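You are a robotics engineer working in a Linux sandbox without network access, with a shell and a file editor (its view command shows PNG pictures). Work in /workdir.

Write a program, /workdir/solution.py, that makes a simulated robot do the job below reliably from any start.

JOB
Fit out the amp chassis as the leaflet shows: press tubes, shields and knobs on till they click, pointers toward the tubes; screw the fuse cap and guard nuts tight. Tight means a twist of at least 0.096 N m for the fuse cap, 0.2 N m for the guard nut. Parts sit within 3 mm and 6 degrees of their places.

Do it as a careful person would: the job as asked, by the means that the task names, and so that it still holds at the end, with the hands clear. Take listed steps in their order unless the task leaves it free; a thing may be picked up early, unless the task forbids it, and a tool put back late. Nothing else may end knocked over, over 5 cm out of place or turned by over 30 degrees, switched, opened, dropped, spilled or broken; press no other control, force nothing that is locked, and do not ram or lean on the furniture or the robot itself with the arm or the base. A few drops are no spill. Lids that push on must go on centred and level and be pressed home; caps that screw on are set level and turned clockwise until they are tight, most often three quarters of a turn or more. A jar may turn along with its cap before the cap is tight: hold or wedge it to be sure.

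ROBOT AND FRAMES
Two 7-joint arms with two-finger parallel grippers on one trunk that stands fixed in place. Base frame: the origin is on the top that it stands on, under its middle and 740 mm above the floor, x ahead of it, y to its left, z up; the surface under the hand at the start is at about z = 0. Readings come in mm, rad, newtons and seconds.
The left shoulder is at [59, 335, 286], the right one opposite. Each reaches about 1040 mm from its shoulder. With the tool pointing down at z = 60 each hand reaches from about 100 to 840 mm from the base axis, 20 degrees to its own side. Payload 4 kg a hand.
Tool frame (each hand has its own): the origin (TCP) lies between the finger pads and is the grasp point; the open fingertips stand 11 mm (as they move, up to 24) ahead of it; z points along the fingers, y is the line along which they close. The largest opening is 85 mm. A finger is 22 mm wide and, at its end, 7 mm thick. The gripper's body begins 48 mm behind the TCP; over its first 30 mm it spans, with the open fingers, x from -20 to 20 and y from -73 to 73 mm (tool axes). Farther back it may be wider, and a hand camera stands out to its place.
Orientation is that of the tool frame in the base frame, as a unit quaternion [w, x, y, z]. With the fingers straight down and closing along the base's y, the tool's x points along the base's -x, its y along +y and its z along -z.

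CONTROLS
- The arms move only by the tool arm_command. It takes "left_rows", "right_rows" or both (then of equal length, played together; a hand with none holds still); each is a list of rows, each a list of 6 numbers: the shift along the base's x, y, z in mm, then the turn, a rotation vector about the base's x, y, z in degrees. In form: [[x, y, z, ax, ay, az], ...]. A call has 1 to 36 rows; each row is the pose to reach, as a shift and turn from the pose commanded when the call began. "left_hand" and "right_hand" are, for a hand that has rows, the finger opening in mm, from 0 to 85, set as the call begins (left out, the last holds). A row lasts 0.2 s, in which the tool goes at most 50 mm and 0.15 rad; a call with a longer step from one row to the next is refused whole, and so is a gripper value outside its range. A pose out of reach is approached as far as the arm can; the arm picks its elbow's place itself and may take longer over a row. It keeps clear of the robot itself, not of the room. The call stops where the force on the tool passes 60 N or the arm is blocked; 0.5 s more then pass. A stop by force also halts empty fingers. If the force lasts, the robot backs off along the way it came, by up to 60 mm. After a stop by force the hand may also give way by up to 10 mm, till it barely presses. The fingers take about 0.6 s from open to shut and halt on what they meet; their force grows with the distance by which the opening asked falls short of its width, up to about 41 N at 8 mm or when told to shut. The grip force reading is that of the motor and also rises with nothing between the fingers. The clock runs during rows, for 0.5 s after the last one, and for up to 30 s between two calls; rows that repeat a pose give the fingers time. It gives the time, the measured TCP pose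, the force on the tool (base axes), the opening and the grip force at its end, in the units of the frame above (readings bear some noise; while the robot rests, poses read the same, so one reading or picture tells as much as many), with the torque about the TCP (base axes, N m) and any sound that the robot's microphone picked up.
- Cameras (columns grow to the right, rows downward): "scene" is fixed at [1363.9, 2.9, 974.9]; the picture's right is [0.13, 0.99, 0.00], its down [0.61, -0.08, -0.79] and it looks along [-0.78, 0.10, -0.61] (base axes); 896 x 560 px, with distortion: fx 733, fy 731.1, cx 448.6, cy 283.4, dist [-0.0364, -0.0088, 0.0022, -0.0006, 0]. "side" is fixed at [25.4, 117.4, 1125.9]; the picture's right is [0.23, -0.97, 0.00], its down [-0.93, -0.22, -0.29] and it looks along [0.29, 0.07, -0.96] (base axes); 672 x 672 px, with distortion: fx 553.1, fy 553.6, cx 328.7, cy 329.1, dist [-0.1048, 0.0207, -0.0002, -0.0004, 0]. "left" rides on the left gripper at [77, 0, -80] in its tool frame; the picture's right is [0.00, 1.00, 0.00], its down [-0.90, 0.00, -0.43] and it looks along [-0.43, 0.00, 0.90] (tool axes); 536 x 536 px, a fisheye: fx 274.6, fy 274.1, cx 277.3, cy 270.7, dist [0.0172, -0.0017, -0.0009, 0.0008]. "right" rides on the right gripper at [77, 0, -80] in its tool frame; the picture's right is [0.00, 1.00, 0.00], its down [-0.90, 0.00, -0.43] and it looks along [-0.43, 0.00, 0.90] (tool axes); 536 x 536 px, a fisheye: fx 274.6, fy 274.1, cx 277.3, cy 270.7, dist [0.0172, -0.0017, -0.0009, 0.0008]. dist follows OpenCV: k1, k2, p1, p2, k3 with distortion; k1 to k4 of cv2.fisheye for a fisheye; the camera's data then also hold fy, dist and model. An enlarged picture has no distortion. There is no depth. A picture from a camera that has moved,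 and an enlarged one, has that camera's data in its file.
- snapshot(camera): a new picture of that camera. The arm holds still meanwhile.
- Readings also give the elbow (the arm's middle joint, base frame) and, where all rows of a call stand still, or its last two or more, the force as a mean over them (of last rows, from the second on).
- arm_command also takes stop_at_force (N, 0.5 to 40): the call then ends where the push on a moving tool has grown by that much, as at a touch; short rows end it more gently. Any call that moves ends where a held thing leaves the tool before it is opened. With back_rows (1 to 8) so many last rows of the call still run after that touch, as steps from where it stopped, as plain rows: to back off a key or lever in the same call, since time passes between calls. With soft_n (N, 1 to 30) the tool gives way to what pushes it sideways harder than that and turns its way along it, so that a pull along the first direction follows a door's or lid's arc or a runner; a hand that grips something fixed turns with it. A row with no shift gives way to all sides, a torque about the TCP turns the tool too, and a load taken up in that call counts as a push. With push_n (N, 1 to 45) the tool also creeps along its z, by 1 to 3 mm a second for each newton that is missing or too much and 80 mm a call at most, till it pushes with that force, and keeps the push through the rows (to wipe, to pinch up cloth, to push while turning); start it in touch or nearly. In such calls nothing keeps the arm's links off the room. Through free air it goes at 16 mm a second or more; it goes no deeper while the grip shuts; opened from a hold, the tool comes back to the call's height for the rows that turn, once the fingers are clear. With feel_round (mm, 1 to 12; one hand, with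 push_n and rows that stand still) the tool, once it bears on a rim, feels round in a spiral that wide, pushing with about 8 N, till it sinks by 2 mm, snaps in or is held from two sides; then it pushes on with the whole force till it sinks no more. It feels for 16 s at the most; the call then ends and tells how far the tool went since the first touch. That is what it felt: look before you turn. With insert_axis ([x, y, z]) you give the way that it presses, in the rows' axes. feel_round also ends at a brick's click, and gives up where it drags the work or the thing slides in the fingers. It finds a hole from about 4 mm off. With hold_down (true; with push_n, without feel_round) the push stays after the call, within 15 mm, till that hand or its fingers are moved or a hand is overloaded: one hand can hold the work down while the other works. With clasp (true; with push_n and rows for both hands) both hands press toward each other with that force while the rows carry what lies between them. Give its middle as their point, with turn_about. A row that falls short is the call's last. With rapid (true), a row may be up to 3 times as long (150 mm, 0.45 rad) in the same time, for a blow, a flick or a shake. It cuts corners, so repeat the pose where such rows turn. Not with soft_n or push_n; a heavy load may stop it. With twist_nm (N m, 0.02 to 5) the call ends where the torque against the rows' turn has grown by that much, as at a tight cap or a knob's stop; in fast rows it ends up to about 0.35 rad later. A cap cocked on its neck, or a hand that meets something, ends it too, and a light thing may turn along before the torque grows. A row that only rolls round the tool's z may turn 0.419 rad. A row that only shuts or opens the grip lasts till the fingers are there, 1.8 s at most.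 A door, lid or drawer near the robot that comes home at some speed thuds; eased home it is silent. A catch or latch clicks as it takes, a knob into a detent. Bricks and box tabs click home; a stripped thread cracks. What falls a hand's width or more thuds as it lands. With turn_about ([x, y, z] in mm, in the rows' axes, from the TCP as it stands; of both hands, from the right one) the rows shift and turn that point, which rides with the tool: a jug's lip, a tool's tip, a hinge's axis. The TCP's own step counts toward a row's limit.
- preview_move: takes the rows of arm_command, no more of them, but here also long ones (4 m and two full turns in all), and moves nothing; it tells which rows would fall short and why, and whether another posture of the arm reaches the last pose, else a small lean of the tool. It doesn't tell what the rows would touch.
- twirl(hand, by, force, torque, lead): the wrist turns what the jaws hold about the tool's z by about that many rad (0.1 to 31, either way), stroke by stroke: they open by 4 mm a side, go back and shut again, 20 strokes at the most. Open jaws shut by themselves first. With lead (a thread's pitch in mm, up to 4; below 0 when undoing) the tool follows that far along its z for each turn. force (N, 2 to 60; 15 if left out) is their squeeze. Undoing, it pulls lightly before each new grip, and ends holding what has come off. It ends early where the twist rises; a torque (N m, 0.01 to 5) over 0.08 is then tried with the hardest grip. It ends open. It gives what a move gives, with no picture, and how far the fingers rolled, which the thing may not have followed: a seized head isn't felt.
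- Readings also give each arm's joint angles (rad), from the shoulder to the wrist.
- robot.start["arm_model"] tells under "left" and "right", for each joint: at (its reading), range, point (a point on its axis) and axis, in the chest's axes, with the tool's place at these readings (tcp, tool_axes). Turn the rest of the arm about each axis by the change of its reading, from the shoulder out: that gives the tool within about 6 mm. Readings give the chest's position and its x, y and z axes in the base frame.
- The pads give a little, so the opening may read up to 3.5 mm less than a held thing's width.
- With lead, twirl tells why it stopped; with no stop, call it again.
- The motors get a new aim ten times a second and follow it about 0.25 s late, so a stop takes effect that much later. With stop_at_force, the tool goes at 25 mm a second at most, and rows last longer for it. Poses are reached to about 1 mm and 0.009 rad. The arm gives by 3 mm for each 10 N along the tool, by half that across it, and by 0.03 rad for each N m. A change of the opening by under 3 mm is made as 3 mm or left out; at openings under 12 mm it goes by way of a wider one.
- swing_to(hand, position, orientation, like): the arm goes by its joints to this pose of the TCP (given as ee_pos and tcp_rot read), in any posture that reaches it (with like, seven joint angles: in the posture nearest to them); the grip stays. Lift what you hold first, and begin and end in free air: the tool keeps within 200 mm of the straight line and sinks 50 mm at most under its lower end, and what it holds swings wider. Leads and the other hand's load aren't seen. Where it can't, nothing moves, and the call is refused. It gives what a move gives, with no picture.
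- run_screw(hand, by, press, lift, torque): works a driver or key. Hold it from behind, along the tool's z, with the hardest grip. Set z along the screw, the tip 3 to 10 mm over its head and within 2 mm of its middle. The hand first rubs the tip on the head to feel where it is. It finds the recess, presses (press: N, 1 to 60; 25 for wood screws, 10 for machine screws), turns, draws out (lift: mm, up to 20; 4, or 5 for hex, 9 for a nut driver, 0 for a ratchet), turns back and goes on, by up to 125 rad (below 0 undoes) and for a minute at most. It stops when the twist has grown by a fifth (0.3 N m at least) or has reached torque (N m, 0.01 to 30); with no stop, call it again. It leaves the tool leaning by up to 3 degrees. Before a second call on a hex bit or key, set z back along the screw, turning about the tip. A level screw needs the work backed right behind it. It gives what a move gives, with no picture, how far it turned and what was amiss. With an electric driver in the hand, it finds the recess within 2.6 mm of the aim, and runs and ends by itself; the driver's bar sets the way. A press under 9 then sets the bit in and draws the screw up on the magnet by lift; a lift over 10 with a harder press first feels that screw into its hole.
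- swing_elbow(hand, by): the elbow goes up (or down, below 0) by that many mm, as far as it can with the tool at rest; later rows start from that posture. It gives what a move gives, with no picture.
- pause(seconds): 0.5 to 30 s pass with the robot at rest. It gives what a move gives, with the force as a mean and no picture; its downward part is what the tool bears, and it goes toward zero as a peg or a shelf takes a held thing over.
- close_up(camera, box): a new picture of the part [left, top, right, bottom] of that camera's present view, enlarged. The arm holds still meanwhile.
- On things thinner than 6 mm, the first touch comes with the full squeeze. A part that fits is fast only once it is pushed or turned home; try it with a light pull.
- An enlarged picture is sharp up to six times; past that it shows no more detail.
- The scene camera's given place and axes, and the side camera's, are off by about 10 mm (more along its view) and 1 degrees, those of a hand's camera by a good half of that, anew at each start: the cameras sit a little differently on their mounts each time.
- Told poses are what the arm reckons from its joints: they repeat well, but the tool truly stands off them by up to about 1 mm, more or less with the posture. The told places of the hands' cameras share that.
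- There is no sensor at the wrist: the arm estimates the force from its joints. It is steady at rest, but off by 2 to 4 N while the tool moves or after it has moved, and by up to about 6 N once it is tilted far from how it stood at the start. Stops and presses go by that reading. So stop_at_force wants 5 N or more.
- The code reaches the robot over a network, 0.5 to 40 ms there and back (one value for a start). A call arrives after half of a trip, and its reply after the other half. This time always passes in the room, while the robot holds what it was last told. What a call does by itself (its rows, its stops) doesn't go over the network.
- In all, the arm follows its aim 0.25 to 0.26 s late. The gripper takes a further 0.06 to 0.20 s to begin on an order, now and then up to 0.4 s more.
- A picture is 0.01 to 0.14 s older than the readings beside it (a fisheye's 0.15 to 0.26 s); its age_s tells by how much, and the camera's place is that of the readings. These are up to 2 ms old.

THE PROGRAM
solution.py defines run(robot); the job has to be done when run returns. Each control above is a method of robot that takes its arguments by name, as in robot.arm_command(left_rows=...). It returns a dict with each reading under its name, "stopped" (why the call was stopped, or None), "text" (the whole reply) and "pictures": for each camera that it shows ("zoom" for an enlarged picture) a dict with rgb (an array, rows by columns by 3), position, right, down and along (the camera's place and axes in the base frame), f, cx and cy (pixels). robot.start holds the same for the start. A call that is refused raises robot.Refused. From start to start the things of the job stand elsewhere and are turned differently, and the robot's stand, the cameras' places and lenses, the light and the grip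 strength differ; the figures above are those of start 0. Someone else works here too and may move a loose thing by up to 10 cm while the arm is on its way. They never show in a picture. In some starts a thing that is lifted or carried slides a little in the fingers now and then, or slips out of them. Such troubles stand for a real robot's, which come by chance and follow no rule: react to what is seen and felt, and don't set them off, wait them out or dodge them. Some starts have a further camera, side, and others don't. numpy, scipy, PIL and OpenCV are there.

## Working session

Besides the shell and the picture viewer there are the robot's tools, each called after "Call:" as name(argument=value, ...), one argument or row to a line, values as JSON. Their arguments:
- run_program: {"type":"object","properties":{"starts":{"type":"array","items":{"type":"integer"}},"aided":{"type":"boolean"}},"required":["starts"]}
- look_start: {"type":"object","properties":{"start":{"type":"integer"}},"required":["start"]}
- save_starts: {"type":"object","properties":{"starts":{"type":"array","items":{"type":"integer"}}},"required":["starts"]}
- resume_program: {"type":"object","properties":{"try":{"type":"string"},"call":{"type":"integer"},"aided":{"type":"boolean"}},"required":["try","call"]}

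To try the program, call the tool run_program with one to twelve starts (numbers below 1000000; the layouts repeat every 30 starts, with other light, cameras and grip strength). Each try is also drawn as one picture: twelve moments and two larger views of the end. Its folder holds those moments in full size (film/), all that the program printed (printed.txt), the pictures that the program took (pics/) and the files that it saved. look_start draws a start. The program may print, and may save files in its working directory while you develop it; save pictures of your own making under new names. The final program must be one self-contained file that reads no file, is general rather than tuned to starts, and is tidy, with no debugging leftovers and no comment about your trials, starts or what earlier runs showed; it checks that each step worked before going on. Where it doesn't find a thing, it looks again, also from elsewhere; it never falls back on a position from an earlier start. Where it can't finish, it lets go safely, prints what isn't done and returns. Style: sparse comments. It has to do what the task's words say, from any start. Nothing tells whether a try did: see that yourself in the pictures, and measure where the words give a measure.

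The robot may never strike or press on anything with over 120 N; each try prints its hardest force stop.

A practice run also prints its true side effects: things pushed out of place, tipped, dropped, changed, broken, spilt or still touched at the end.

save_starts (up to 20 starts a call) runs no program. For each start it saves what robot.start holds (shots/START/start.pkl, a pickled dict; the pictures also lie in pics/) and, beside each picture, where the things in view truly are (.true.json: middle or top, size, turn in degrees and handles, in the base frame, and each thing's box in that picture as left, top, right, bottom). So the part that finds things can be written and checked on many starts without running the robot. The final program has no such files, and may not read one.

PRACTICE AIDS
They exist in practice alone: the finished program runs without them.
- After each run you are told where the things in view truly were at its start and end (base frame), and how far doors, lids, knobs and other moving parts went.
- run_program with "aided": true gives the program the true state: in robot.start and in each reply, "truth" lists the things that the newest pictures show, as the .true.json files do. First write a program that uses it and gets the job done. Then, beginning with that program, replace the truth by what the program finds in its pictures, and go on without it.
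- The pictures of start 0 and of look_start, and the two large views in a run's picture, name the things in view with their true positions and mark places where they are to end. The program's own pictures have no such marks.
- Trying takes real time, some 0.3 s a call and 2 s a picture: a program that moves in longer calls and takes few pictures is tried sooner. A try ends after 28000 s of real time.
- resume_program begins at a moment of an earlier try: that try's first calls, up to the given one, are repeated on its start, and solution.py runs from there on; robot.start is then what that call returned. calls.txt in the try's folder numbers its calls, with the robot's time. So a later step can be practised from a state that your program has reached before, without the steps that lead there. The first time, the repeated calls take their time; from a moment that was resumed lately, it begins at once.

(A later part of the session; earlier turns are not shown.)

Call:
run_program(
  starts=[1020,1022,1023,1024,1025,1027,1028,1029,1030,1031,1035,1040],
)

```text
start 1020: the program ran to its end; ended at 2431 s after 997 calls; force stops 0; side effects: none; picture: runs/029_start1020/film.png
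truly, at the start (base frame, mm): amp chassis middle [325.0, 70.0, 66.0], turned -90.0 degrees; tube guard middle [334.0, -336.0, 66.0], turned 179.0 degrees; fuse middle [395.0, -205.0, 24.0], turned -90.0 degrees; rectifier tube middle [392.0, 415.0, 62.0], turned -90.0 degrees; power tube middle [353.0, 530.0, 16.0], turned 84.0 degrees; power tube middle [561.0, 459.0, 16.0], turned -36.0 degrees; guard nut middle [494.0, -211.0, 15.0], turned 113.0 degrees; guard nut middle [471.0, -281.0, 15.0], turned -170.0 degrees; preamp tube middle [470.0, 346.0, 10.0], turned -24.0 degrees; preamp tube middle [452.0, 450.0, 15.0], turned -72.0 degrees; preamp tube middle [353.0, 291.0, 10.0], turned -88.0 degrees; tube shield middle [110.0, 495.0, 16.0], turned 150.0 degrees; tube shield middle [255.0, 415.0, 39.0], turned -90.0 degrees; tube shield middle [167.0, 367.0, 16.0], turned 79.0 degrees; fuse cap middle [381.0, -233.0, 20.0], turned -90.0 degrees; pointer knob middle [232.0, -202.0, 19.0], turned -73.0 degrees
truly, at the end (base frame, mm): amp chassis middle [325.0, 70.0, 66.0], turned -90.0 degrees; tube guard middle [384.0, 132.0, 112.0], turned -90.0 degrees; rectifier tube middle [383.0, 80.0, 107.0], turned -150.0 degrees; power tube middle [383.0, 184.0, 102.0], turned 53.0 degrees; power tube middle [383.0, 132.0, 102.0], turned -53.0 degrees; guard nut middle [383.0, 254.0, 63.0], turned 92.0 degrees; guard nut middle [383.0, 10.0, 63.0], turned -149.0 degrees; preamp tube middle [309.0, 235.0, 85.0], turned 1.0 degrees; preamp tube middle [309.0, 115.0, 85.0], turned -104.0 degrees; preamp tube middle [309.0, 175.0, 85.0], turned -59.0 degrees; tube shield middle [309.0, 175.0, 86.0], turned -123.0 degrees; tube shield middle [309.0, 115.0, 86.0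], turned 135.0 degrees; tube shield middle [309.0, 235.0, 86.0], turned 60.0 degrees; fuse cap middle [253.0, -90.0, 80.0], turned -73.0 degrees; pointer knob middle [250.0, 120.0, 69.0], turned -91.0 degrees; pointer knob middle [250.0, -10.0, 69.0], turned -91.0 degrees
the guard nut slipped out of the fingers
the guard nut slipped out of the fingers
All parts are fitted.

start 1022: the program ran to its end; ended at 2681 s after 1069 calls; force stops 0; side effects: none; picture: runs/029_start1022/film.png
truly, at the start (base frame, mm): amp chassis middle [275.0, 70.0, 66.0], turned -90.0 degrees; tube guard middle [315.0, -332.0, 66.0], turned 0.0 degrees; fuse middle [345.0, -205.0, 24.0], turned -90.0 degrees; rectifier tube middle [418.0, 345.0, 17.0], turned -5.0 degrees; power tube middle [268.0, 565.0, 26.0], turned 0.0 degrees; power tube middle [342.0, 350.0, 57.0], turned -90.0 degrees; guard nut middle [455.0, -241.0, 15.0], turned -171.0 degrees; guard nut middle [354.0, -268.0, 15.0], turned 132.0 degrees; preamp tube middle [443.0, 504.0, 10.0], turned -134.0 degrees; preamp tube middle [343.0, 528.0, 10.0], turned 84.0 degrees; preamp tube middle [408.0, 410.0, 10.0], turned -24.0 degrees; tube shield middle [21.0, 520.0, 16.0], turned 161.0 degrees; tube shield middle [38.0, 451.0, 16.0], turned 158.0 degrees; tube shield middle [184.0, 301.0, 16.0], turned -91.0 degrees; fuse cap middle [345.0, -153.0, 12.0], turned -175.0 degrees; pointer knob middle [124.0, -164.0, 11.0], turned 24.0 degrees
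truly, at the end (base frame, mm): amp chassis middle [275.0, 70.0, 66.0], turned -90.0 degrees; tube guard middle [333.0, 133.0, 112.0], turned 90.0 degrees; rectifier tube middle [333.0, 80.0, 107.0], turned -75.0 degrees; power tube middle [333.0, 184.0, 102.0], turned -119.0 degrees; power tube middle [333.0, 132.0, 102.0], turned -135.0 degrees; guard nut middle [333.0, 10.0, 63.0], turned -163.0 degrees; guard nut middle [333.0, 254.0, 63.0], turned 170.0 degrees; preamp tube middle [259.0, 175.0, 85.0], turned 134.0 degrees; preamp tube middle [259.0, 115.0, 85.0], turned 135.0 degrees; preamp tube middle [259.0, 235.0, 85.0], turned -90.0 degrees; tube shield middle [259.0, 175.0, 86.0], turned 119.0 degrees; tube shield middle [259.0, 115.0, 86.0], turned 91.0 degrees; tube shield middle [259.0, 235.0, 86.0], turned -127.0 degrees; fuse cap middle [203.0, -90.0, 80.0], turned 19.0 degrees; pointer knob middle [200.0, 120.0, 69.0], turned -91.0 degrees; pointer knob middle [200.0, 55.0, 69.0], turned -90.0 degrees
the shield is not where it was
All parts are fitted.

start 1023: the program ran to its end; ended at 2421 s after 974 calls; force stops 0; side effects: none; picture: runs/029_start1023/film.png
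truly, at the start (base frame, mm): amp chassis middle [321.0, -36.0, 66.0], turned -88.0 degrees; tube guard middle [365.0, -432.0, 66.0], turned 0.0 degrees; fuse middle [395.0, -305.0, 24.0], turned -90.0 degrees; rectifier tube middle [465.0, 332.0, 20.0], turned -21.0 degrees; power tube middle [464.0, 390.0, 19.0], turned -29.0 degrees; power tube middle [392.0, 250.0, 57.0], turned -90.0 degrees; guard nut middle [463.0, -262.0, 7.0], turned -87.0 degrees; guard nut middle [519.0, -270.0, 8.0], turned -116.0 degrees; preamp tube middle [521.0, 221.0, 10.0], turned -40.0 degrees; preamp tube middle [342.0, 196.0, 10.0], turned -104.0 degrees; preamp tube middle [388.0, 431.0, 10.0], turned 89.0 degrees; tube shield middle [238.0, 401.0, 24.0], turned 11.0 degrees; tube shield middle [255.0, 315.0, 39.0], turned -90.0 degrees; tube shield middle [239.0, 251.0, 24.0], turned -58.0 degrees; fuse cap middle [386.0, -336.0, 20.0], turned -161.0 degrees; pointer knob middle [207.0, -308.0, 11.0], turned -175.0 degrees
truly, at the end (base frame, mm): amp chassis middle [321.0, -36.0, 66.0], turned -88.0 degrees; tube guard middle [378.0, 27.0, 112.0], turned 92.0 degrees; rectifier tube middle [379.0, -24.0, 107.0], turned -118.0 degrees; power tube middle [376.0, 80.0, 102.0], turned 106.0 degrees; power tube middle [378.0, 28.0, 102.0], turned -118.0 degrees; guard nut middle [381.0, -94.0, 63.0], turned -87.0 degrees; guard nut middle [374.0, 150.0, 63.0], turned -116.0 degrees; preamp tube middle [300.0, 128.0, 85.0], turned -74.0 degrees; preamp tube middle [302.0, 68.0, 85.0], turned -162.0 degrees; preamp tube middle [304.0, 9.0, 85.0], turned -81.0 degrees; tube shield middle [300.0, 128.0, 86.0], turned 69.0 degrees; tube shield middle [304.0, 9.0, 86.0], turned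 -73.0 degrees; tube shield middle [302.0, 68.0, 86.0], turned 158.0 degrees; fuse cap middle [255.0, -198.0, 80.0], turned -129.0 degrees; pointer knob middle [244.0, 12.0, 69.0], turned -88.0 degrees; pointer knob middle [246.0, -53.0, 69.0], turned -88.0 degrees
All parts are fitted.

start 1024: the program ran to its end; ended at 2461 s after 990 calls; force stops 0; side effects: none; picture: runs/029_start1024/film.png
truly, at the start (base frame, mm): amp chassis middle [325.0, -180.0, 66.0], turned -90.0 degrees; tube guard middle [365.0, -582.0, 66.0], turned 0.0 degrees; fuse middle [395.0, -455.0, 24.0], turned -90.0 degrees; rectifier tube middle [392.0, 165.0, 62.0], turned -90.0 degrees; power tube middle [392.0, 230.0, 57.0], turned -90.0 degrees; power tube middle [524.0, 99.0, 16.0], turned -168.0 degrees; guard nut middle [525.0, -451.0, 7.0], turned 139.0 degrees; guard nut middle [460.0, -512.0, 15.0], turned -90.0 degrees; preamp tube middle [385.0, 284.0, 10.0], turned 91.0 degrees; preamp tube middle [486.0, 267.0, 10.0], turned -160.0 degrees; preamp tube middle [460.0, 165.0, 10.0], turned -17.0 degrees; tube shield middle [42.0, 227.0, 16.0], turned -86.0 degrees; tube shield middle [109.0, 132.0, 16.0], turned 131.0 degrees; tube shield middle [220.0, 97.0, 24.0], turned 7.0 degrees; fuse cap middle [445.0, -435.0, 20.0], turned 67.0 degrees; pointer knob middle [232.0, -429.0, 19.0], turned 57.0 degrees
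truly, at the end (base frame, mm): amp chassis middle [325.0, -180.0, 66.0], turned -90.0 degrees; tube guard middle [383.0, -118.0, 112.0], turned 90.0 degrees; rectifier tube middle [383.0, -170.0, 107.0], turned -74.0 degrees; power tube middle [383.0, -118.0, 102.0], turned -120.0 degrees; power tube middle [383.0, -66.0, 102.0], turned 22.0 degrees; guard nut middle [383.0, -240.0, 63.0], turned -179.0 degrees; guard nut middle [383.0, 4.0, 63.0], turned -27.0 degrees; preamp tube middle [309.0, -15.0, 85.0], turned 128.0 degrees; preamp tube middle [309.0, -75.0, 85.0], turned -1.0 degrees; preamp tube middle [309.0, -135.0, 85.0], turned -113.0 degrees; tube shield middle [309.0, -15.0, 86.0], turned 74.0 degrees; tube shield middle [309.0, -75.0, 86.0], turned -45.0 degrees; tube shield middle [309.0, -135.0, 86.0], turned 140.0 degrees; fuse cap middle [253.0, -340.0, 80.0], turned 62.0 degrees; pointer knob middle [249.0, -260.0, 69.0], turned -90.0 degrees; pointer knob middle [250.0, -130.0, 69.0], turned -91.0 degrees
All parts are fitted.

start 1025: the program ran to its end; ended at 3564 s after 1415 calls; force stops 0; side effects: none; picture: runs/029_start1025/film.png
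truly, at the start (base frame, mm): amp chassis middle [329.0, 13.0, 66.0], turned -91.0 degrees; tube guard middle [374.0, -390.0, 66.0], turned 0.0 degrees; fuse middle [405.0, -263.0, 24.0], turned -90.0 degrees; rectifier tube middle [398.0, 362.0, 62.0], turned -91.0 degrees; power tube middle [432.0, 473.0, 24.0], turned -153.0 degrees; power tube middle [397.0, 297.0, 57.0], turned -91.0 degrees; guard nut middle [502.0, -322.0, 15.0], turned 159.0 degrees; guard nut middle [450.0, -338.0, 15.0], turned -67.0 degrees; preamp tube middle [285.0, 260.0, 17.0], turned -153.0 degrees; preamp tube middle [518.0, 293.0, 10.0], turned -35.0 degrees; preamp tube middle [330.0, 299.0, 47.0], turned -91.0 degrees; tube shield middle [288.0, 441.0, 24.0], turned 171.0 degrees; tube shield middle [241.0, 372.0, 24.0], turned -52.0 degrees; tube shield middle [230.0, 267.0, 24.0], turned 154.0 degrees; fuse cap middle [423.0, -292.0, 20.0], turned 175.0 degrees; pointer knob middle [244.0, -304.0, 19.0], turned -72.0 degrees
truly, at the end (base frame, mm): amp chassis middle [329.0, 13.0, 66.0], turned -91.0 degrees; tube guard middle [388.0, 74.0, 112.0], turned 89.0 degrees; rectifier tube middle [387.0, 22.0, 107.0], turned -138.0 degrees; power tube middle [390.0, 126.0, 102.0], turned 72.0 degrees; power tube middle [388.0, 74.0, 102.0], turned -122.0 degrees; guard nut middle [386.0, -48.0, 63.0], turned -105.0 degrees; guard nut middle [391.0, 196.0, 63.0], turned -11.0 degrees; preamp tube middle [317.0, 178.0, 85.0], turned 103.0 degrees; preamp tube middle [315.0, 118.0, 85.0], turned -47.0 degrees; preamp tube middle [314.0, 58.0, 85.0], turned -137.0 degrees; tube shield middle [317.0, 178.0, 86.0], turned 96.0 degrees; tube shield middle [315.0, 118.0, 86.0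], turned -112.0 degrees; tube shield middle [314.0, 58.0, 86.0], turned -159.0 degrees; fuse cap middle [254.0, -145.0, 80.0], turned -142.0 degrees; pointer knob middle [252.0, -65.0, 69.0], turned -92.0 degrees; pointer knob middle [255.0, 65.0, 69.0], turned -91.0 degrees
the guard nut slipped out of the fingers
the guard nut slipped out of the fingers
the knob slipped out of the fingers
the knob slipped out of the fingers
All parts are fitted.

start 1027: the program ran to its end; ended at 2297 s after 941 calls; force stops 0; side effects: none; picture: runs/029_start1027/film.png
truly, at the start (base frame, mm): amp chassis middle [331.0, 27.0, 66.0], turned -89.0 degrees; tube guard middle [365.0, -382.0, 66.0], turned 0.0 degrees; fuse middle [395.0, -255.0, 24.0], turned -90.0 degrees; rectifier tube middle [399.0, 356.0, 62.0], turned -92.0 degrees; power tube middle [535.0, 430.0, 16.0], turned -172.0 degrees; power tube middle [397.0, 291.0, 57.0], turned -92.0 degrees; guard nut middle [454.0, -288.0, 15.0], turned 165.0 degrees; guard nut middle [520.0, -292.0, 8.0], turned 39.0 degrees; preamp tube middle [334.0, 423.0, 47.0], turned -92.0 degrees; preamp tube middle [374.0, 484.0, 10.0], turned 90.0 degrees; preamp tube middle [330.0, 293.0, 47.0], turned -92.0 degrees; tube shield middle [209.0, 467.0, 16.0], turned 113.0 degrees; tube shield middle [262.0, 360.0, 39.0], turned -92.0 degrees; tube shield middle [229.0, 309.0, 24.0], turned -38.0 degrees; fuse cap middle [481.0, -232.0, 20.0], turned 83.0 degrees; pointer knob middle [262.0, -312.0, 19.0], turned 174.0 degrees
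truly, at the end (base frame, mm): amp chassis middle [331.0, 27.0, 66.0], turned -89.0 degrees; tube guard middle [388.0, 89.0, 112.0], turned 91.0 degrees; rectifier tube middle [389.0, 37.0, 107.0], turned -121.0 degrees; power tube middle [388.0, 141.0, 102.0], turned 53.0 degrees; power tube middle [388.0, 89.0, 102.0], turned -121.0 degrees; guard nut middle [387.0, 211.0, 63.0], turned -165.0 degrees; guard nut middle [390.0, -33.0, 63.0], turned -47.0 degrees; preamp tube middle [315.0, 71.0, 85.0], turned 119.0 degrees; preamp tube middle [313.0, 191.0, 85.0], turned -141.0 degrees; preamp tube middle [314.0, 131.0, 85.0], turned -121.0 degrees; tube shield middle [313.0, 191.0, 86.0], turned 178.0 degrees; tube shield middle [315.0, 71.0, 86.0], turned -138.0 degrees; tube shield middle [314.0, 131.0, 86.0], turned -112.0 degrees; fuse cap middle [261.0, -134.0, 80.0], turned 114.0 degrees; pointer knob middle [256.0, 11.0, 69.0], turned -90.0 degrees; pointer knob middle [255.0, 76.0, 69.0], turned -89.0 degrees
the fingers missed the knob
All parts are fitted.

start 1028: the program ran to its end; ended at 2647 s after 1055 calls; force stops 0; side effects: none; picture: runs/029_start1028/film.png
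truly, at the start (base frame, mm): amp chassis middle [325.0, 20.0, 66.0], turned -90.0 degrees; tube guard middle [365.0, -382.0, 66.0], turned 0.0 degrees; fuse middle [395.0, -255.0, 24.0], turned -90.0 degrees; rectifier tube middle [444.0, 397.0, 30.0], turned -139.0 degrees; power tube middle [432.0, 465.0, 23.0], turned -160.0 degrees; power tube middle [472.0, 305.0, 16.0], turned -15.0 degrees; guard nut middle [524.0, -298.0, 7.0], turned 173.0 degrees; guard nut middle [422.0, -317.0, 15.0], turned 175.0 degrees; preamp tube middle [239.0, 482.0, 10.0], turned 85.0 degrees; preamp tube middle [325.0, 365.0, 47.0], turned -90.0 degrees; preamp tube middle [385.0, 252.0, 10.0], turned 82.0 degrees; tube shield middle [122.0, 434.0, 16.0], turned -102.0 degrees; tube shield middle [177.0, 363.0, 16.0], turned 180.0 degrees; tube shield middle [191.0, 297.0, 20.0], turned -179.0 degrees; fuse cap middle [386.0, -203.0, 12.0], turned -2.0 degrees; pointer knob middle [293.0, -269.0, 19.0], turned 27.0 degrees
truly, at the end (base frame, mm): amp chassis middle [325.0, 20.0, 66.0], turned -90.0 degrees; tube guard middle [383.0, 82.0, 112.0], turned 90.0 degrees; rectifier tube middle [383.0, 30.0, 107.0], turned -7.0 degrees; power tube middle [383.0, 82.0, 102.0], turned 95.0 degrees; power tube middle [383.0, 134.0, 102.0], turned -7.0 degrees; guard nut middle [383.0, -40.0, 63.0], turned 86.0 degrees; guard nut middle [383.0, 204.0, 63.0], turned -79.0 degrees; preamp tube middle [309.0, 185.0, 85.0], turned 44.0 degrees; preamp tube middle [309.0, 65.0, 85.0], turned 135.0 degrees; preamp tube middle [309.0, 125.0, 85.0], turned 164.0 degrees; tube shield middle [309.0, 65.0, 86.0], turned -110.0 degrees; tube shield middle [309.0, 185.0, 86.0], turned 55.0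 degrees; tube shield middle [309.0, 125.0, 86.0], turned -179.0 degrees; fuse cap middle [253.0, -140.0, 80.0], turned -82.0 degrees; pointer knob middle [249.0, -60.0, 69.0], turned -90.0 degrees; pointer knob middle [249.0, 70.0, 69.0], turned -89.0 degrees
All parts are fitted.

start 1029: the program ran to its end; ended at 2952 s after 1110 calls; force stops 0; side effects: none; picture: runs/029_start1029/film.png
truly, at the start (base frame, mm): amp chassis middle [325.0, -180.0, 66.0], turned -90.0 degrees; tube guard middle [369.0, -594.0, 66.0], turned -1.0 degrees; fuse middle [402.0, -468.0, 24.0], turned -91.0 degrees; rectifier tube middle [392.0, 165.0, 62.0], turned -90.0 degrees; power tube middle [481.0, 216.0, 16.0], turned 90.0 degrees; power tube middle [538.0, 140.0, 16.0], turned 166.0 degrees; guard nut middle [459.0, -417.0, 7.0], turned 165.0 degrees; guard nut middle [498.0, -540.0, 15.0], turned -75.0 degrees; preamp tube middle [325.0, 230.0, 47.0], turned -90.0 degrees; preamp tube middle [467.0, 56.0, 10.0], turned -15.0 degrees; preamp tube middle [266.0, 58.0, 16.0], turned -152.0 degrees; tube shield middle [281.0, 205.0, 24.0], turned -6.0 degrees; tube shield middle [100.0, 160.0, 16.0], turned 121.0 degrees; tube shield middle [147.0, 120.0, 16.0], turned -34.0 degrees; fuse cap middle [414.0, -520.0, 20.0], turned -6.0 degrees; pointer knob middle [277.0, -444.0, 19.0], turned 151.0 degrees
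truly, at the end (base frame, mm): amp chassis middle [325.0, -180.0, 66.0], turned -90.0 degrees; tube guard middle [383.0, -119.0, 112.0], turned 90.0 degrees; fuse middle [402.0, -468.0, 24.0], turned -91.0 degrees; rectifier tube middle [383.0, -170.0, 107.0], turned -105.0 degrees; power tube middle [383.0, -66.0, 102.0], turned -98.0 degrees; power tube middle [383.0, -118.0, 102.0], turned -172.0 degrees; guard nut middle [383.0, 4.0, 63.0], turned -98.0 degrees; guard nut middle [347.0, -286.0, 61.0], turned 106.0 degrees; preamp tube middle [325.0, 230.0, 47.0], turned -90.0 degrees; preamp tube middle [467.0, 56.0, 10.0], turned -15.0 degrees; preamp tube middle [266.0, 57.0, 16.0], turned -150.0 degrees; tube shield middle [281.0, 205.0, 24.0], turned -6.0 degrees; tube shield middle [100.0, 160.0, 16.0], turned 121.0 degrees; tube shield middle [147.0, 120.0, 16.0], turned -34.0 degrees; fuse cap middle [414.0, -520.0, 20.0], turned -6.0 degrees; pointer knob middle [277.0, -444.0, 19.0], turned 151.0 degrees
the guard nut slipped out of the fingers
the guard nut slipped out of the fingers
there is no way to take the next part
there is no way to take the next part
there is no way to take the next part
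there is no way to take the next part
there is no way to take the next part
there is no way to take the next part
there is no way to take the next part
there is no way to take the next part
there is no way to take the next part
there is no way to take the next part
there is no way to take the next part
there is no way to take the next part
there is no way to take the next part
there is no way to take the next part
there is no way to take the next part
there is no way to take the next part
there is no way to take the next part
there is no way to take the next part
there is no way to take the next part
there is no way to take the next part
there is no way to take the next part
there is no way to take the next part
there is no way to take the next part
Not done: guard nut, preamp tube, preamp tube, preamp tube, shield, shield, shield, fuse, fuse cap, knob, knob, knob

start 1030: the program ran to its end; ended at 2737 s after 1119 calls; force stops 0; side effects: none; picture: runs/029_start1030/film.png
truly, at the start (base frame, mm): amp chassis middle [325.0, -80.0, 66.0], turned -90.0 degrees; tube guard middle [308.0, -498.0, 66.0], turned 0.0 degrees; fuse middle [395.0, -355.0, 24.0], turned -90.0 degrees; rectifier tube middle [392.0, 265.0, 62.0], turned -90.0 degrees; power tube middle [504.0, 260.0, 16.0], turned 177.0 degrees; power tube middle [402.0, 147.0, 51.0], turned 170.0 degrees; guard nut middle [454.0, -318.0, 10.0], turned -158.0 degrees; guard nut middle [421.0, -415.0, 15.0], turned -91.0 degrees; preamp tube middle [451.0, 160.0, 10.0], turned -179.0 degrees; preamp tube middle [325.0, 265.0, 47.0], turned -90.0 degrees; preamp tube middle [407.0, 384.0, 10.0], turned 89.0 degrees; tube shield middle [128.0, 330.0, 16.0], turned -7.0 degrees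; tube shield middle [274.0, 268.0, 24.0], turned -178.0 degrees; tube shield middle [258.0, 180.0, 24.0], turned 36.0 degrees; fuse cap middle [500.0, -415.0, 20.0], turned 89.0 degrees; pointer knob middle [202.0, -435.0, 11.0], turned -63.0 degrees
truly, at the end (base frame, mm): amp chassis middle [325.0, -80.0, 66.0], turned -90.0 degrees; tube guard middle [383.0, -18.0, 112.0], turned 90.0 degrees; rectifier tube middle [383.0, -70.0, 107.0], turned -65.0 degrees; power tube middle [383.0, 34.0, 102.0], turned -82.0 degrees; power tube middle [383.0, -18.0, 102.0], turned 168.0 degrees; guard nut middle [383.0, 104.0, 63.0], turned -44.0 degrees; guard nut middle [383.0, -140.0, 63.0], turned -145.0 degrees; preamp tube middle [309.0, 85.0, 85.0], turned 29.0 degrees; preamp tube middle [309.0, -35.0, 85.0], turned -105.0 degrees; preamp tube middle [309.0, 25.0, 85.0], turned 104.0 degrees; tube shield middle [309.0, 85.0, 86.0], turned 31.0 degrees; tube shield middle [309.0, 25.0, 86.0], turned 165.0 degrees; tube shield middle [309.0, -35.0, 86.0], turned -157.0 degrees; fuse cap middle [253.0, -240.0, 80.0], turned 89.0 degrees; pointer knob middle [249.0, -95.0, 69.0], turned -90.0 degrees; pointer knob middle [250.0, -30.0, 69.0], turned -90.0 degrees
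the guard nut slipped out of the fingers
the fingers missed the guard nut
All parts are fitted.

start 1031: the program ran to its end; ended at 2492 s after 991 calls; force stops 0; side effects: none; picture: runs/029_start1031/film.png
truly, at the start (base frame, mm): amp chassis middle [340.0, -88.0, 66.0], turned -89.0 degrees; tube guard middle [367.0, -481.0, 66.0], turned -4.0 degrees; fuse middle [405.0, -357.0, 24.0], turned -94.0 degrees; rectifier tube middle [498.0, 350.0, 17.0], turned 24.0 degrees; power tube middle [392.0, 330.0, 57.0], turned -90.0 degrees; power tube middle [326.0, 327.0, 57.0], turned 138.0 degrees; guard nut middle [495.0, -360.0, 15.0], turned 5.0 degrees; guard nut middle [512.0, -417.0, 15.0], turned 70.0 degrees; preamp tube middle [315.0, 377.0, 10.0], turned -94.0 degrees; preamp tube middle [376.0, 383.0, 10.0], turned 90.0 degrees; preamp tube middle [277.0, 159.0, 16.0], turned -165.0 degrees; tube shield middle [239.0, 322.0, 24.0], turned 80.0 degrees; tube shield middle [255.0, 265.0, 39.0], turned -90.0 degrees; tube shield middle [199.0, 190.0, 21.0], turned 106.0 degrees; fuse cap middle [412.0, -423.0, 20.0], turned 147.0 degrees; pointer knob middle [214.0, -331.0, 11.0], turned -112.0 degrees
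truly, at the end (base frame, mm): amp chassis middle [340.0, -88.0, 66.0], turned -89.0 degrees; tube guard middle [396.0, -25.0, 112.0], turned 91.0 degrees; rectifier tube middle [397.0, -77.0, 107.0], turned 10.0 degrees; power tube middle [396.0, -25.0, 102.0], turned -134.0 degrees; power tube middle [396.0, 27.0, 102.0], turned 93.0 degrees; guard nut middle [399.0, -147.0, 63.0], turned 60.0 degrees; guard nut middle [394.0, 97.0, 63.0], turned 101.0 degrees; preamp tube middle [321.0, 77.0, 85.0], turned 92.0 degrees; preamp tube middle [322.0, 17.0, 85.0], turned 30.0 degrees; preamp tube middle [323.0, -43.0, 85.0], turned -141.0 degrees; tube shield middle [321.0, 77.0, 86.0], turned -157.0 degrees; tube shield middle [323.0, -43.0, 86.0], turned -120.0 degrees; tube shield middle [322.0, 17.0, 86.0], turned 127.0 degrees; fuse cap middle [270.0, -249.0, 80.0], turned -167.0 degrees; pointer knob middle [264.0, -104.0, 69.0], turned -89.0 degrees; pointer knob middle [263.0, -39.0, 69.0], turned -89.0 degrees
All parts are fitted.

start 1035: the program ran to its end; ended at 2602 s after 1040 calls; force stops 0; side effects: none; picture: runs/029_start1035/film.png
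truly, at the start (base frame, mm): amp chassis middle [271.0, 14.0, 66.0], turned -93.0 degrees; tube guard middle [405.0, -392.0, 63.0], turned -2.0 degrees; fuse middle [345.0, -255.0, 24.0], turned -90.0 degrees; rectifier tube middle [489.0, 419.0, 17.0], turned -169.0 degrees; power tube middle [406.0, 480.0, 16.0], turned 68.0 degrees; power tube middle [340.0, 298.0, 57.0], turned -91.0 degrees; guard nut middle [351.0, -326.0, 15.0], turned -93.0 degrees; guard nut middle [431.0, -331.0, 15.0], turned -143.0 degrees; preamp tube middle [413.0, 265.0, 10.0], turned 158.0 degrees; preamp tube middle [279.0, 483.0, 10.0], turned 91.0 degrees; preamp tube middle [200.0, 478.0, 10.0], turned -89.0 degrees; tube shield middle [95.0, 448.0, 16.0], turned -119.0 degrees; tube shield middle [180.0, 382.0, 24.0], turned 2.0 degrees; tube shield middle [191.0, 284.0, 24.0], turned -51.0 degrees; fuse cap middle [447.0, -278.0, 20.0], turned -91.0 degrees; pointer knob middle [183.0, -238.0, 19.0], turned 159.0 degrees
truly, at the end (base frame, mm): amp chassis middle [271.0, 14.0, 66.0], turned -93.0 degrees; tube guard middle [332.0, 74.0, 112.0], turned 87.0 degrees; fuse middle [192.0, -142.0, 70.0], turned -123.0 degrees; rectifier tube middle [329.0, 21.0, 107.0], turned 29.0 degrees; power tube middle [334.0, 125.0, 102.0], turned 35.0 degrees; power tube middle [332.0, 73.0, 102.0], turned -123.0 degrees; guard nut middle [326.0, -49.0, 63.0], turned -122.0 degrees; guard nut middle [337.0, 195.0, 63.0], turned -66.0 degrees; preamp tube middle [260.0, 120.0, 85.0], turned -19.0 degrees; preamp tube middle [257.0, 60.0, 85.0], turned -152.0 degrees; preamp tube middle [262.0, 180.0, 85.0], turned 49.0 degrees; tube shield middle [262.0, 180.0, 86.0], turned -158.0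 degrees; tube shield middle [260.0, 120.0, 86.0], turned 164.0 degrees; tube shield middle [257.0, 60.0, 86.0], turned -128.0 degrees; fuse cap middle [192.0, -143.0, 80.0], turned -48.0 degrees; pointer knob middle [192.0, -63.0, 69.0], turned -92.0 degrees
All parts are fitted.

start 1040: the program ran to its end; ended at 2468 s after 1000 calls; force stops 0; side effects: none; picture: runs/029_start1040/film.png
truly, at the start (base frame, mm): amp chassis middle [340.0, -171.0, 66.0], turned -92.0 degrees; tube guard middle [365.0, -582.0, 66.0], turned 0.0 degrees; fuse middle [395.0, -455.0, 24.0], turned -90.0 degrees; rectifier tube middle [417.0, 315.0, 27.0], turned -178.0 degrees; power tube middle [338.0, 279.0, 16.0], turned -110.0 degrees; power tube middle [491.0, 103.0, 16.0], turned 8.0 degrees; guard nut middle [516.0, -520.0, 11.0], turned 163.0 degrees; guard nut middle [522.0, -445.0, 7.0], turned 158.0 degrees; preamp tube middle [493.0, 187.0, 10.0], turned -174.0 degrees; preamp tube middle [325.0, 165.0, 47.0], turned -90.0 degrees; preamp tube middle [325.0, 100.0, 47.0], turned -90.0 degrees; tube shield middle [78.0, 201.0, 16.0], turned 172.0 degrees; tube shield middle [112.0, 155.0, 16.0], turned 172.0 degrees; tube shield middle [188.0, 55.0, 16.0], turned -17.0 degrees; fuse cap middle [453.0, -511.0, 20.0], turned 20.0 degrees; pointer knob middle [206.0, -421.0, 13.0], turned 62.0 degrees
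truly, at the end (base frame, mm): amp chassis middle [340.0, -171.0, 66.0], turned -92.0 degrees; tube guard middle [402.0, -111.0, 112.0], turned 88.0 degrees; fuse middle [262.0, -328.0, 70.0], turned -17.0 degrees; rectifier tube middle [399.0, -163.0, 107.0], turned 174.0 degrees; power tube middle [403.0, -59.0, 102.0], turned 65.0 degrees; power tube middle [401.0, -111.0, 102.0], turned -115.0 degrees; guard nut middle [406.0, 11.0, 63.0], turned 100.0 degrees; guard nut middle [396.0, -233.0, 63.0], turned -168.0 degrees; preamp tube middle [331.0, -5.0, 85.0], turned -32.0 degrees; preamp tube middle [329.0, -65.0, 85.0], turned -122.0 degrees; preamp tube middle [326.0, -125.0, 85.0], turned -108.0 degrees; tube shield middle [329.0, -65.0, 86.0], turned -85.0 degrees; tube shield middle [331.0, -5.0, 86.0], turned 4.0 degrees; tube shield middle [326.0, -125.0, 86.0], turned 177.0 degrees; fuse cap middle [262.0, -328.0, 80.0], turned 137.0 degrees; pointer knob middle [262.0, -248.0, 69.0], turned -92.0 degrees
All parts are fitted.
```

```bash
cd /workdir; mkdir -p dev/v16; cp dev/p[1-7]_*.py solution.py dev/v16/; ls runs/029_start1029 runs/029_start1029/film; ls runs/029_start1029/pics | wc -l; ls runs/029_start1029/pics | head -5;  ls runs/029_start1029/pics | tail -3
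```

```text
runs/029_start1029:
calls.txt
film
film.png
pics
printed.txt
solution.py

runs/029_start1029/film:
00_0s.png
01_62s.png
02_161s.png
03_271s.png
04_424s.png
05_664s.png
06_1015s.png
07_1259s.png
08_1568s.png
09_1935s.png
10_2659s.png
11_2952s.png
858
000_left.json
000_left.png
000_right.json
000_right.png
000_scene.json
996_zoom.png
998_zoom.json
998_zoom.png
```

View /workdir/runs/029_start1029/film.png

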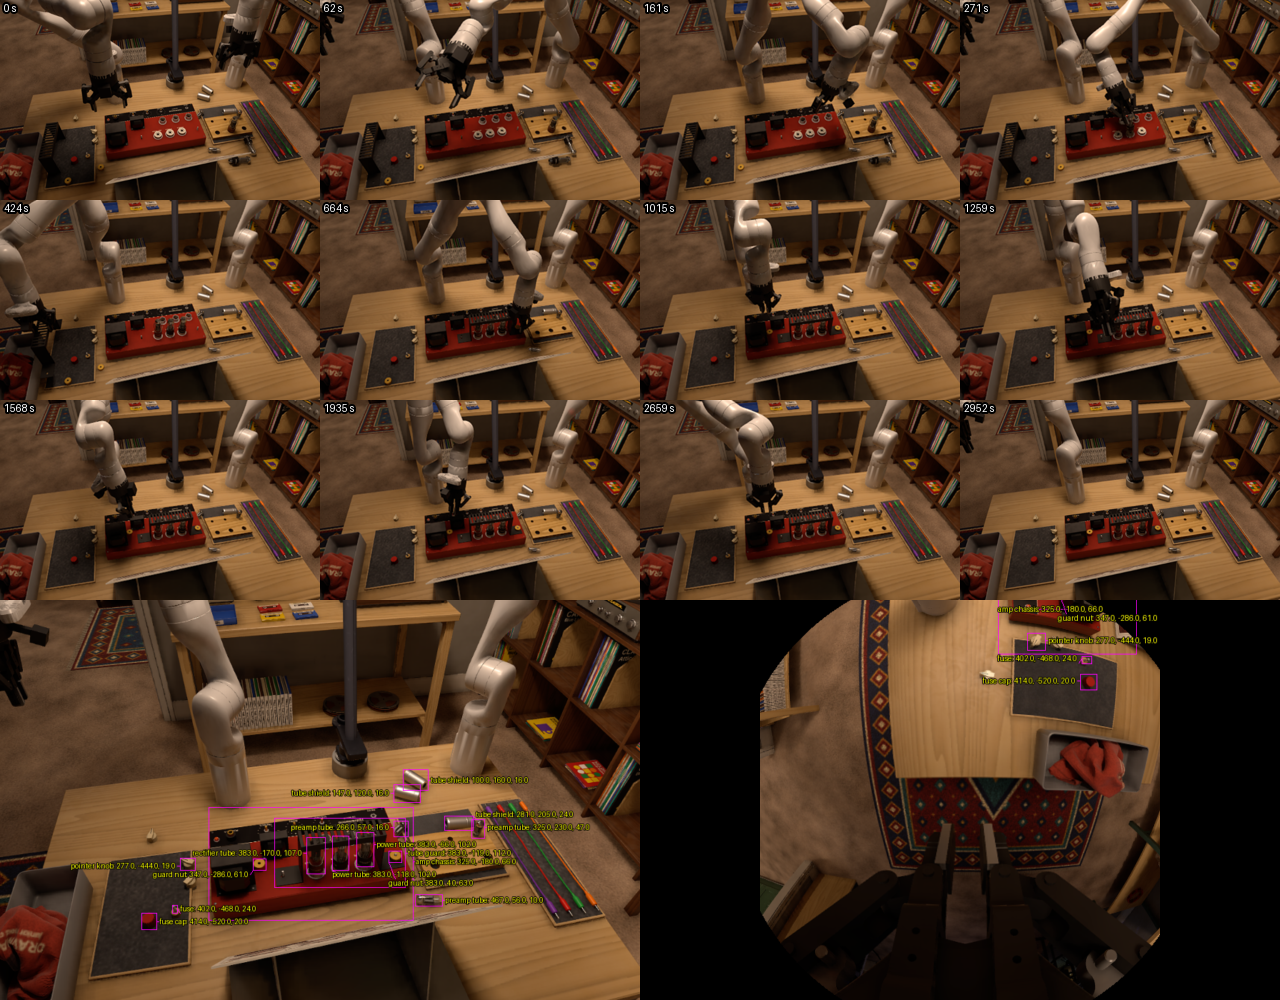

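```bash
cd /workdir; ls; ls dev; ls runs | tail -20; cmp solution.py dev/v16/solution.py && echo same; wc -l dev/p*.py; wc -c solution.py
```

```text
data_a.pkl
data_a_hard.pkl
data_b.pkl
data_b_hard.pkl
dev
net0.pkl
net1.pkl
net1b.pkl
net2.pkl
net3.pkl
net3a.pkl
net3b.pkl
pics
runs
shots
solution.py
sprites1.pkl
sprites2.pkl
start0
train.log
train3.log
view
az.pkl
ba.py
ba2.py
base0.py
build.py
cal.py
chassisX.npy
chk.py
d.py
db0.pkl
db1.pkl
dry.py
e10.py
e11.py
e12.py
ev.py
ev2.py
exp_common.py
fake.py
fix.pkl
fixfit.py
fx.py
hard.py
held.py
hov.py
hov2.py
ins.py
lab.py
lab0.py
lab2.py
lay.py
lg.sh
meas.py
mine.py
mont.py
mos.py
mount0.pkl
moved.py
nn.py
old
old_p2_cam.py
p1_core.py
p2_cam.py
p3_world.py
p4_arm.py
p5_sight.py
p6_plan.py
p7_job.py
pack.py
packb.py
patch.py
ph.py
picks.py
pk2.py
poses0.pkl
redo.py
relab.py
relab2.py
rig0.py
rp.py
s.py
scenes.pkl
scenes0.py
scenes_old.pkl
scr.py
shapes.pkl
show.sh
slide.py
slides.py
snap.py
st.py
sub.py
sv.py
syn.py
t1.py
tk.py
train.py
truth.py
tumble.py
v12
v13
v14
v15
v16
val.py
x1.py
x2.py
x3.py
x4.py
028_start643
028_start644
028_start645
028_start646
028_start647
028_start648
028_start649
028_start657
029_start1020
029_start1022
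029_start1023
029_start1024
029_start1025
029_start1027
029_start1028
029_start1029
029_start1030
029_start1031
029_start1035
029_start1040
same
   185 dev/p1_core.py
     6 dev/p2_cam.py
   171 dev/p3_world.py
   267 dev/p4_arm.py
   292 dev/p5_sight.py
   285 dev/p6_plan.py
   481 dev/p7_job.py
    66 dev/pack.py
    43 dev/packb.py
    82 dev/patch.py
    19 dev/ph.py
    11 dev/picks.py
    22 dev/pk2.py
  1930 total
174982 solution.py
```

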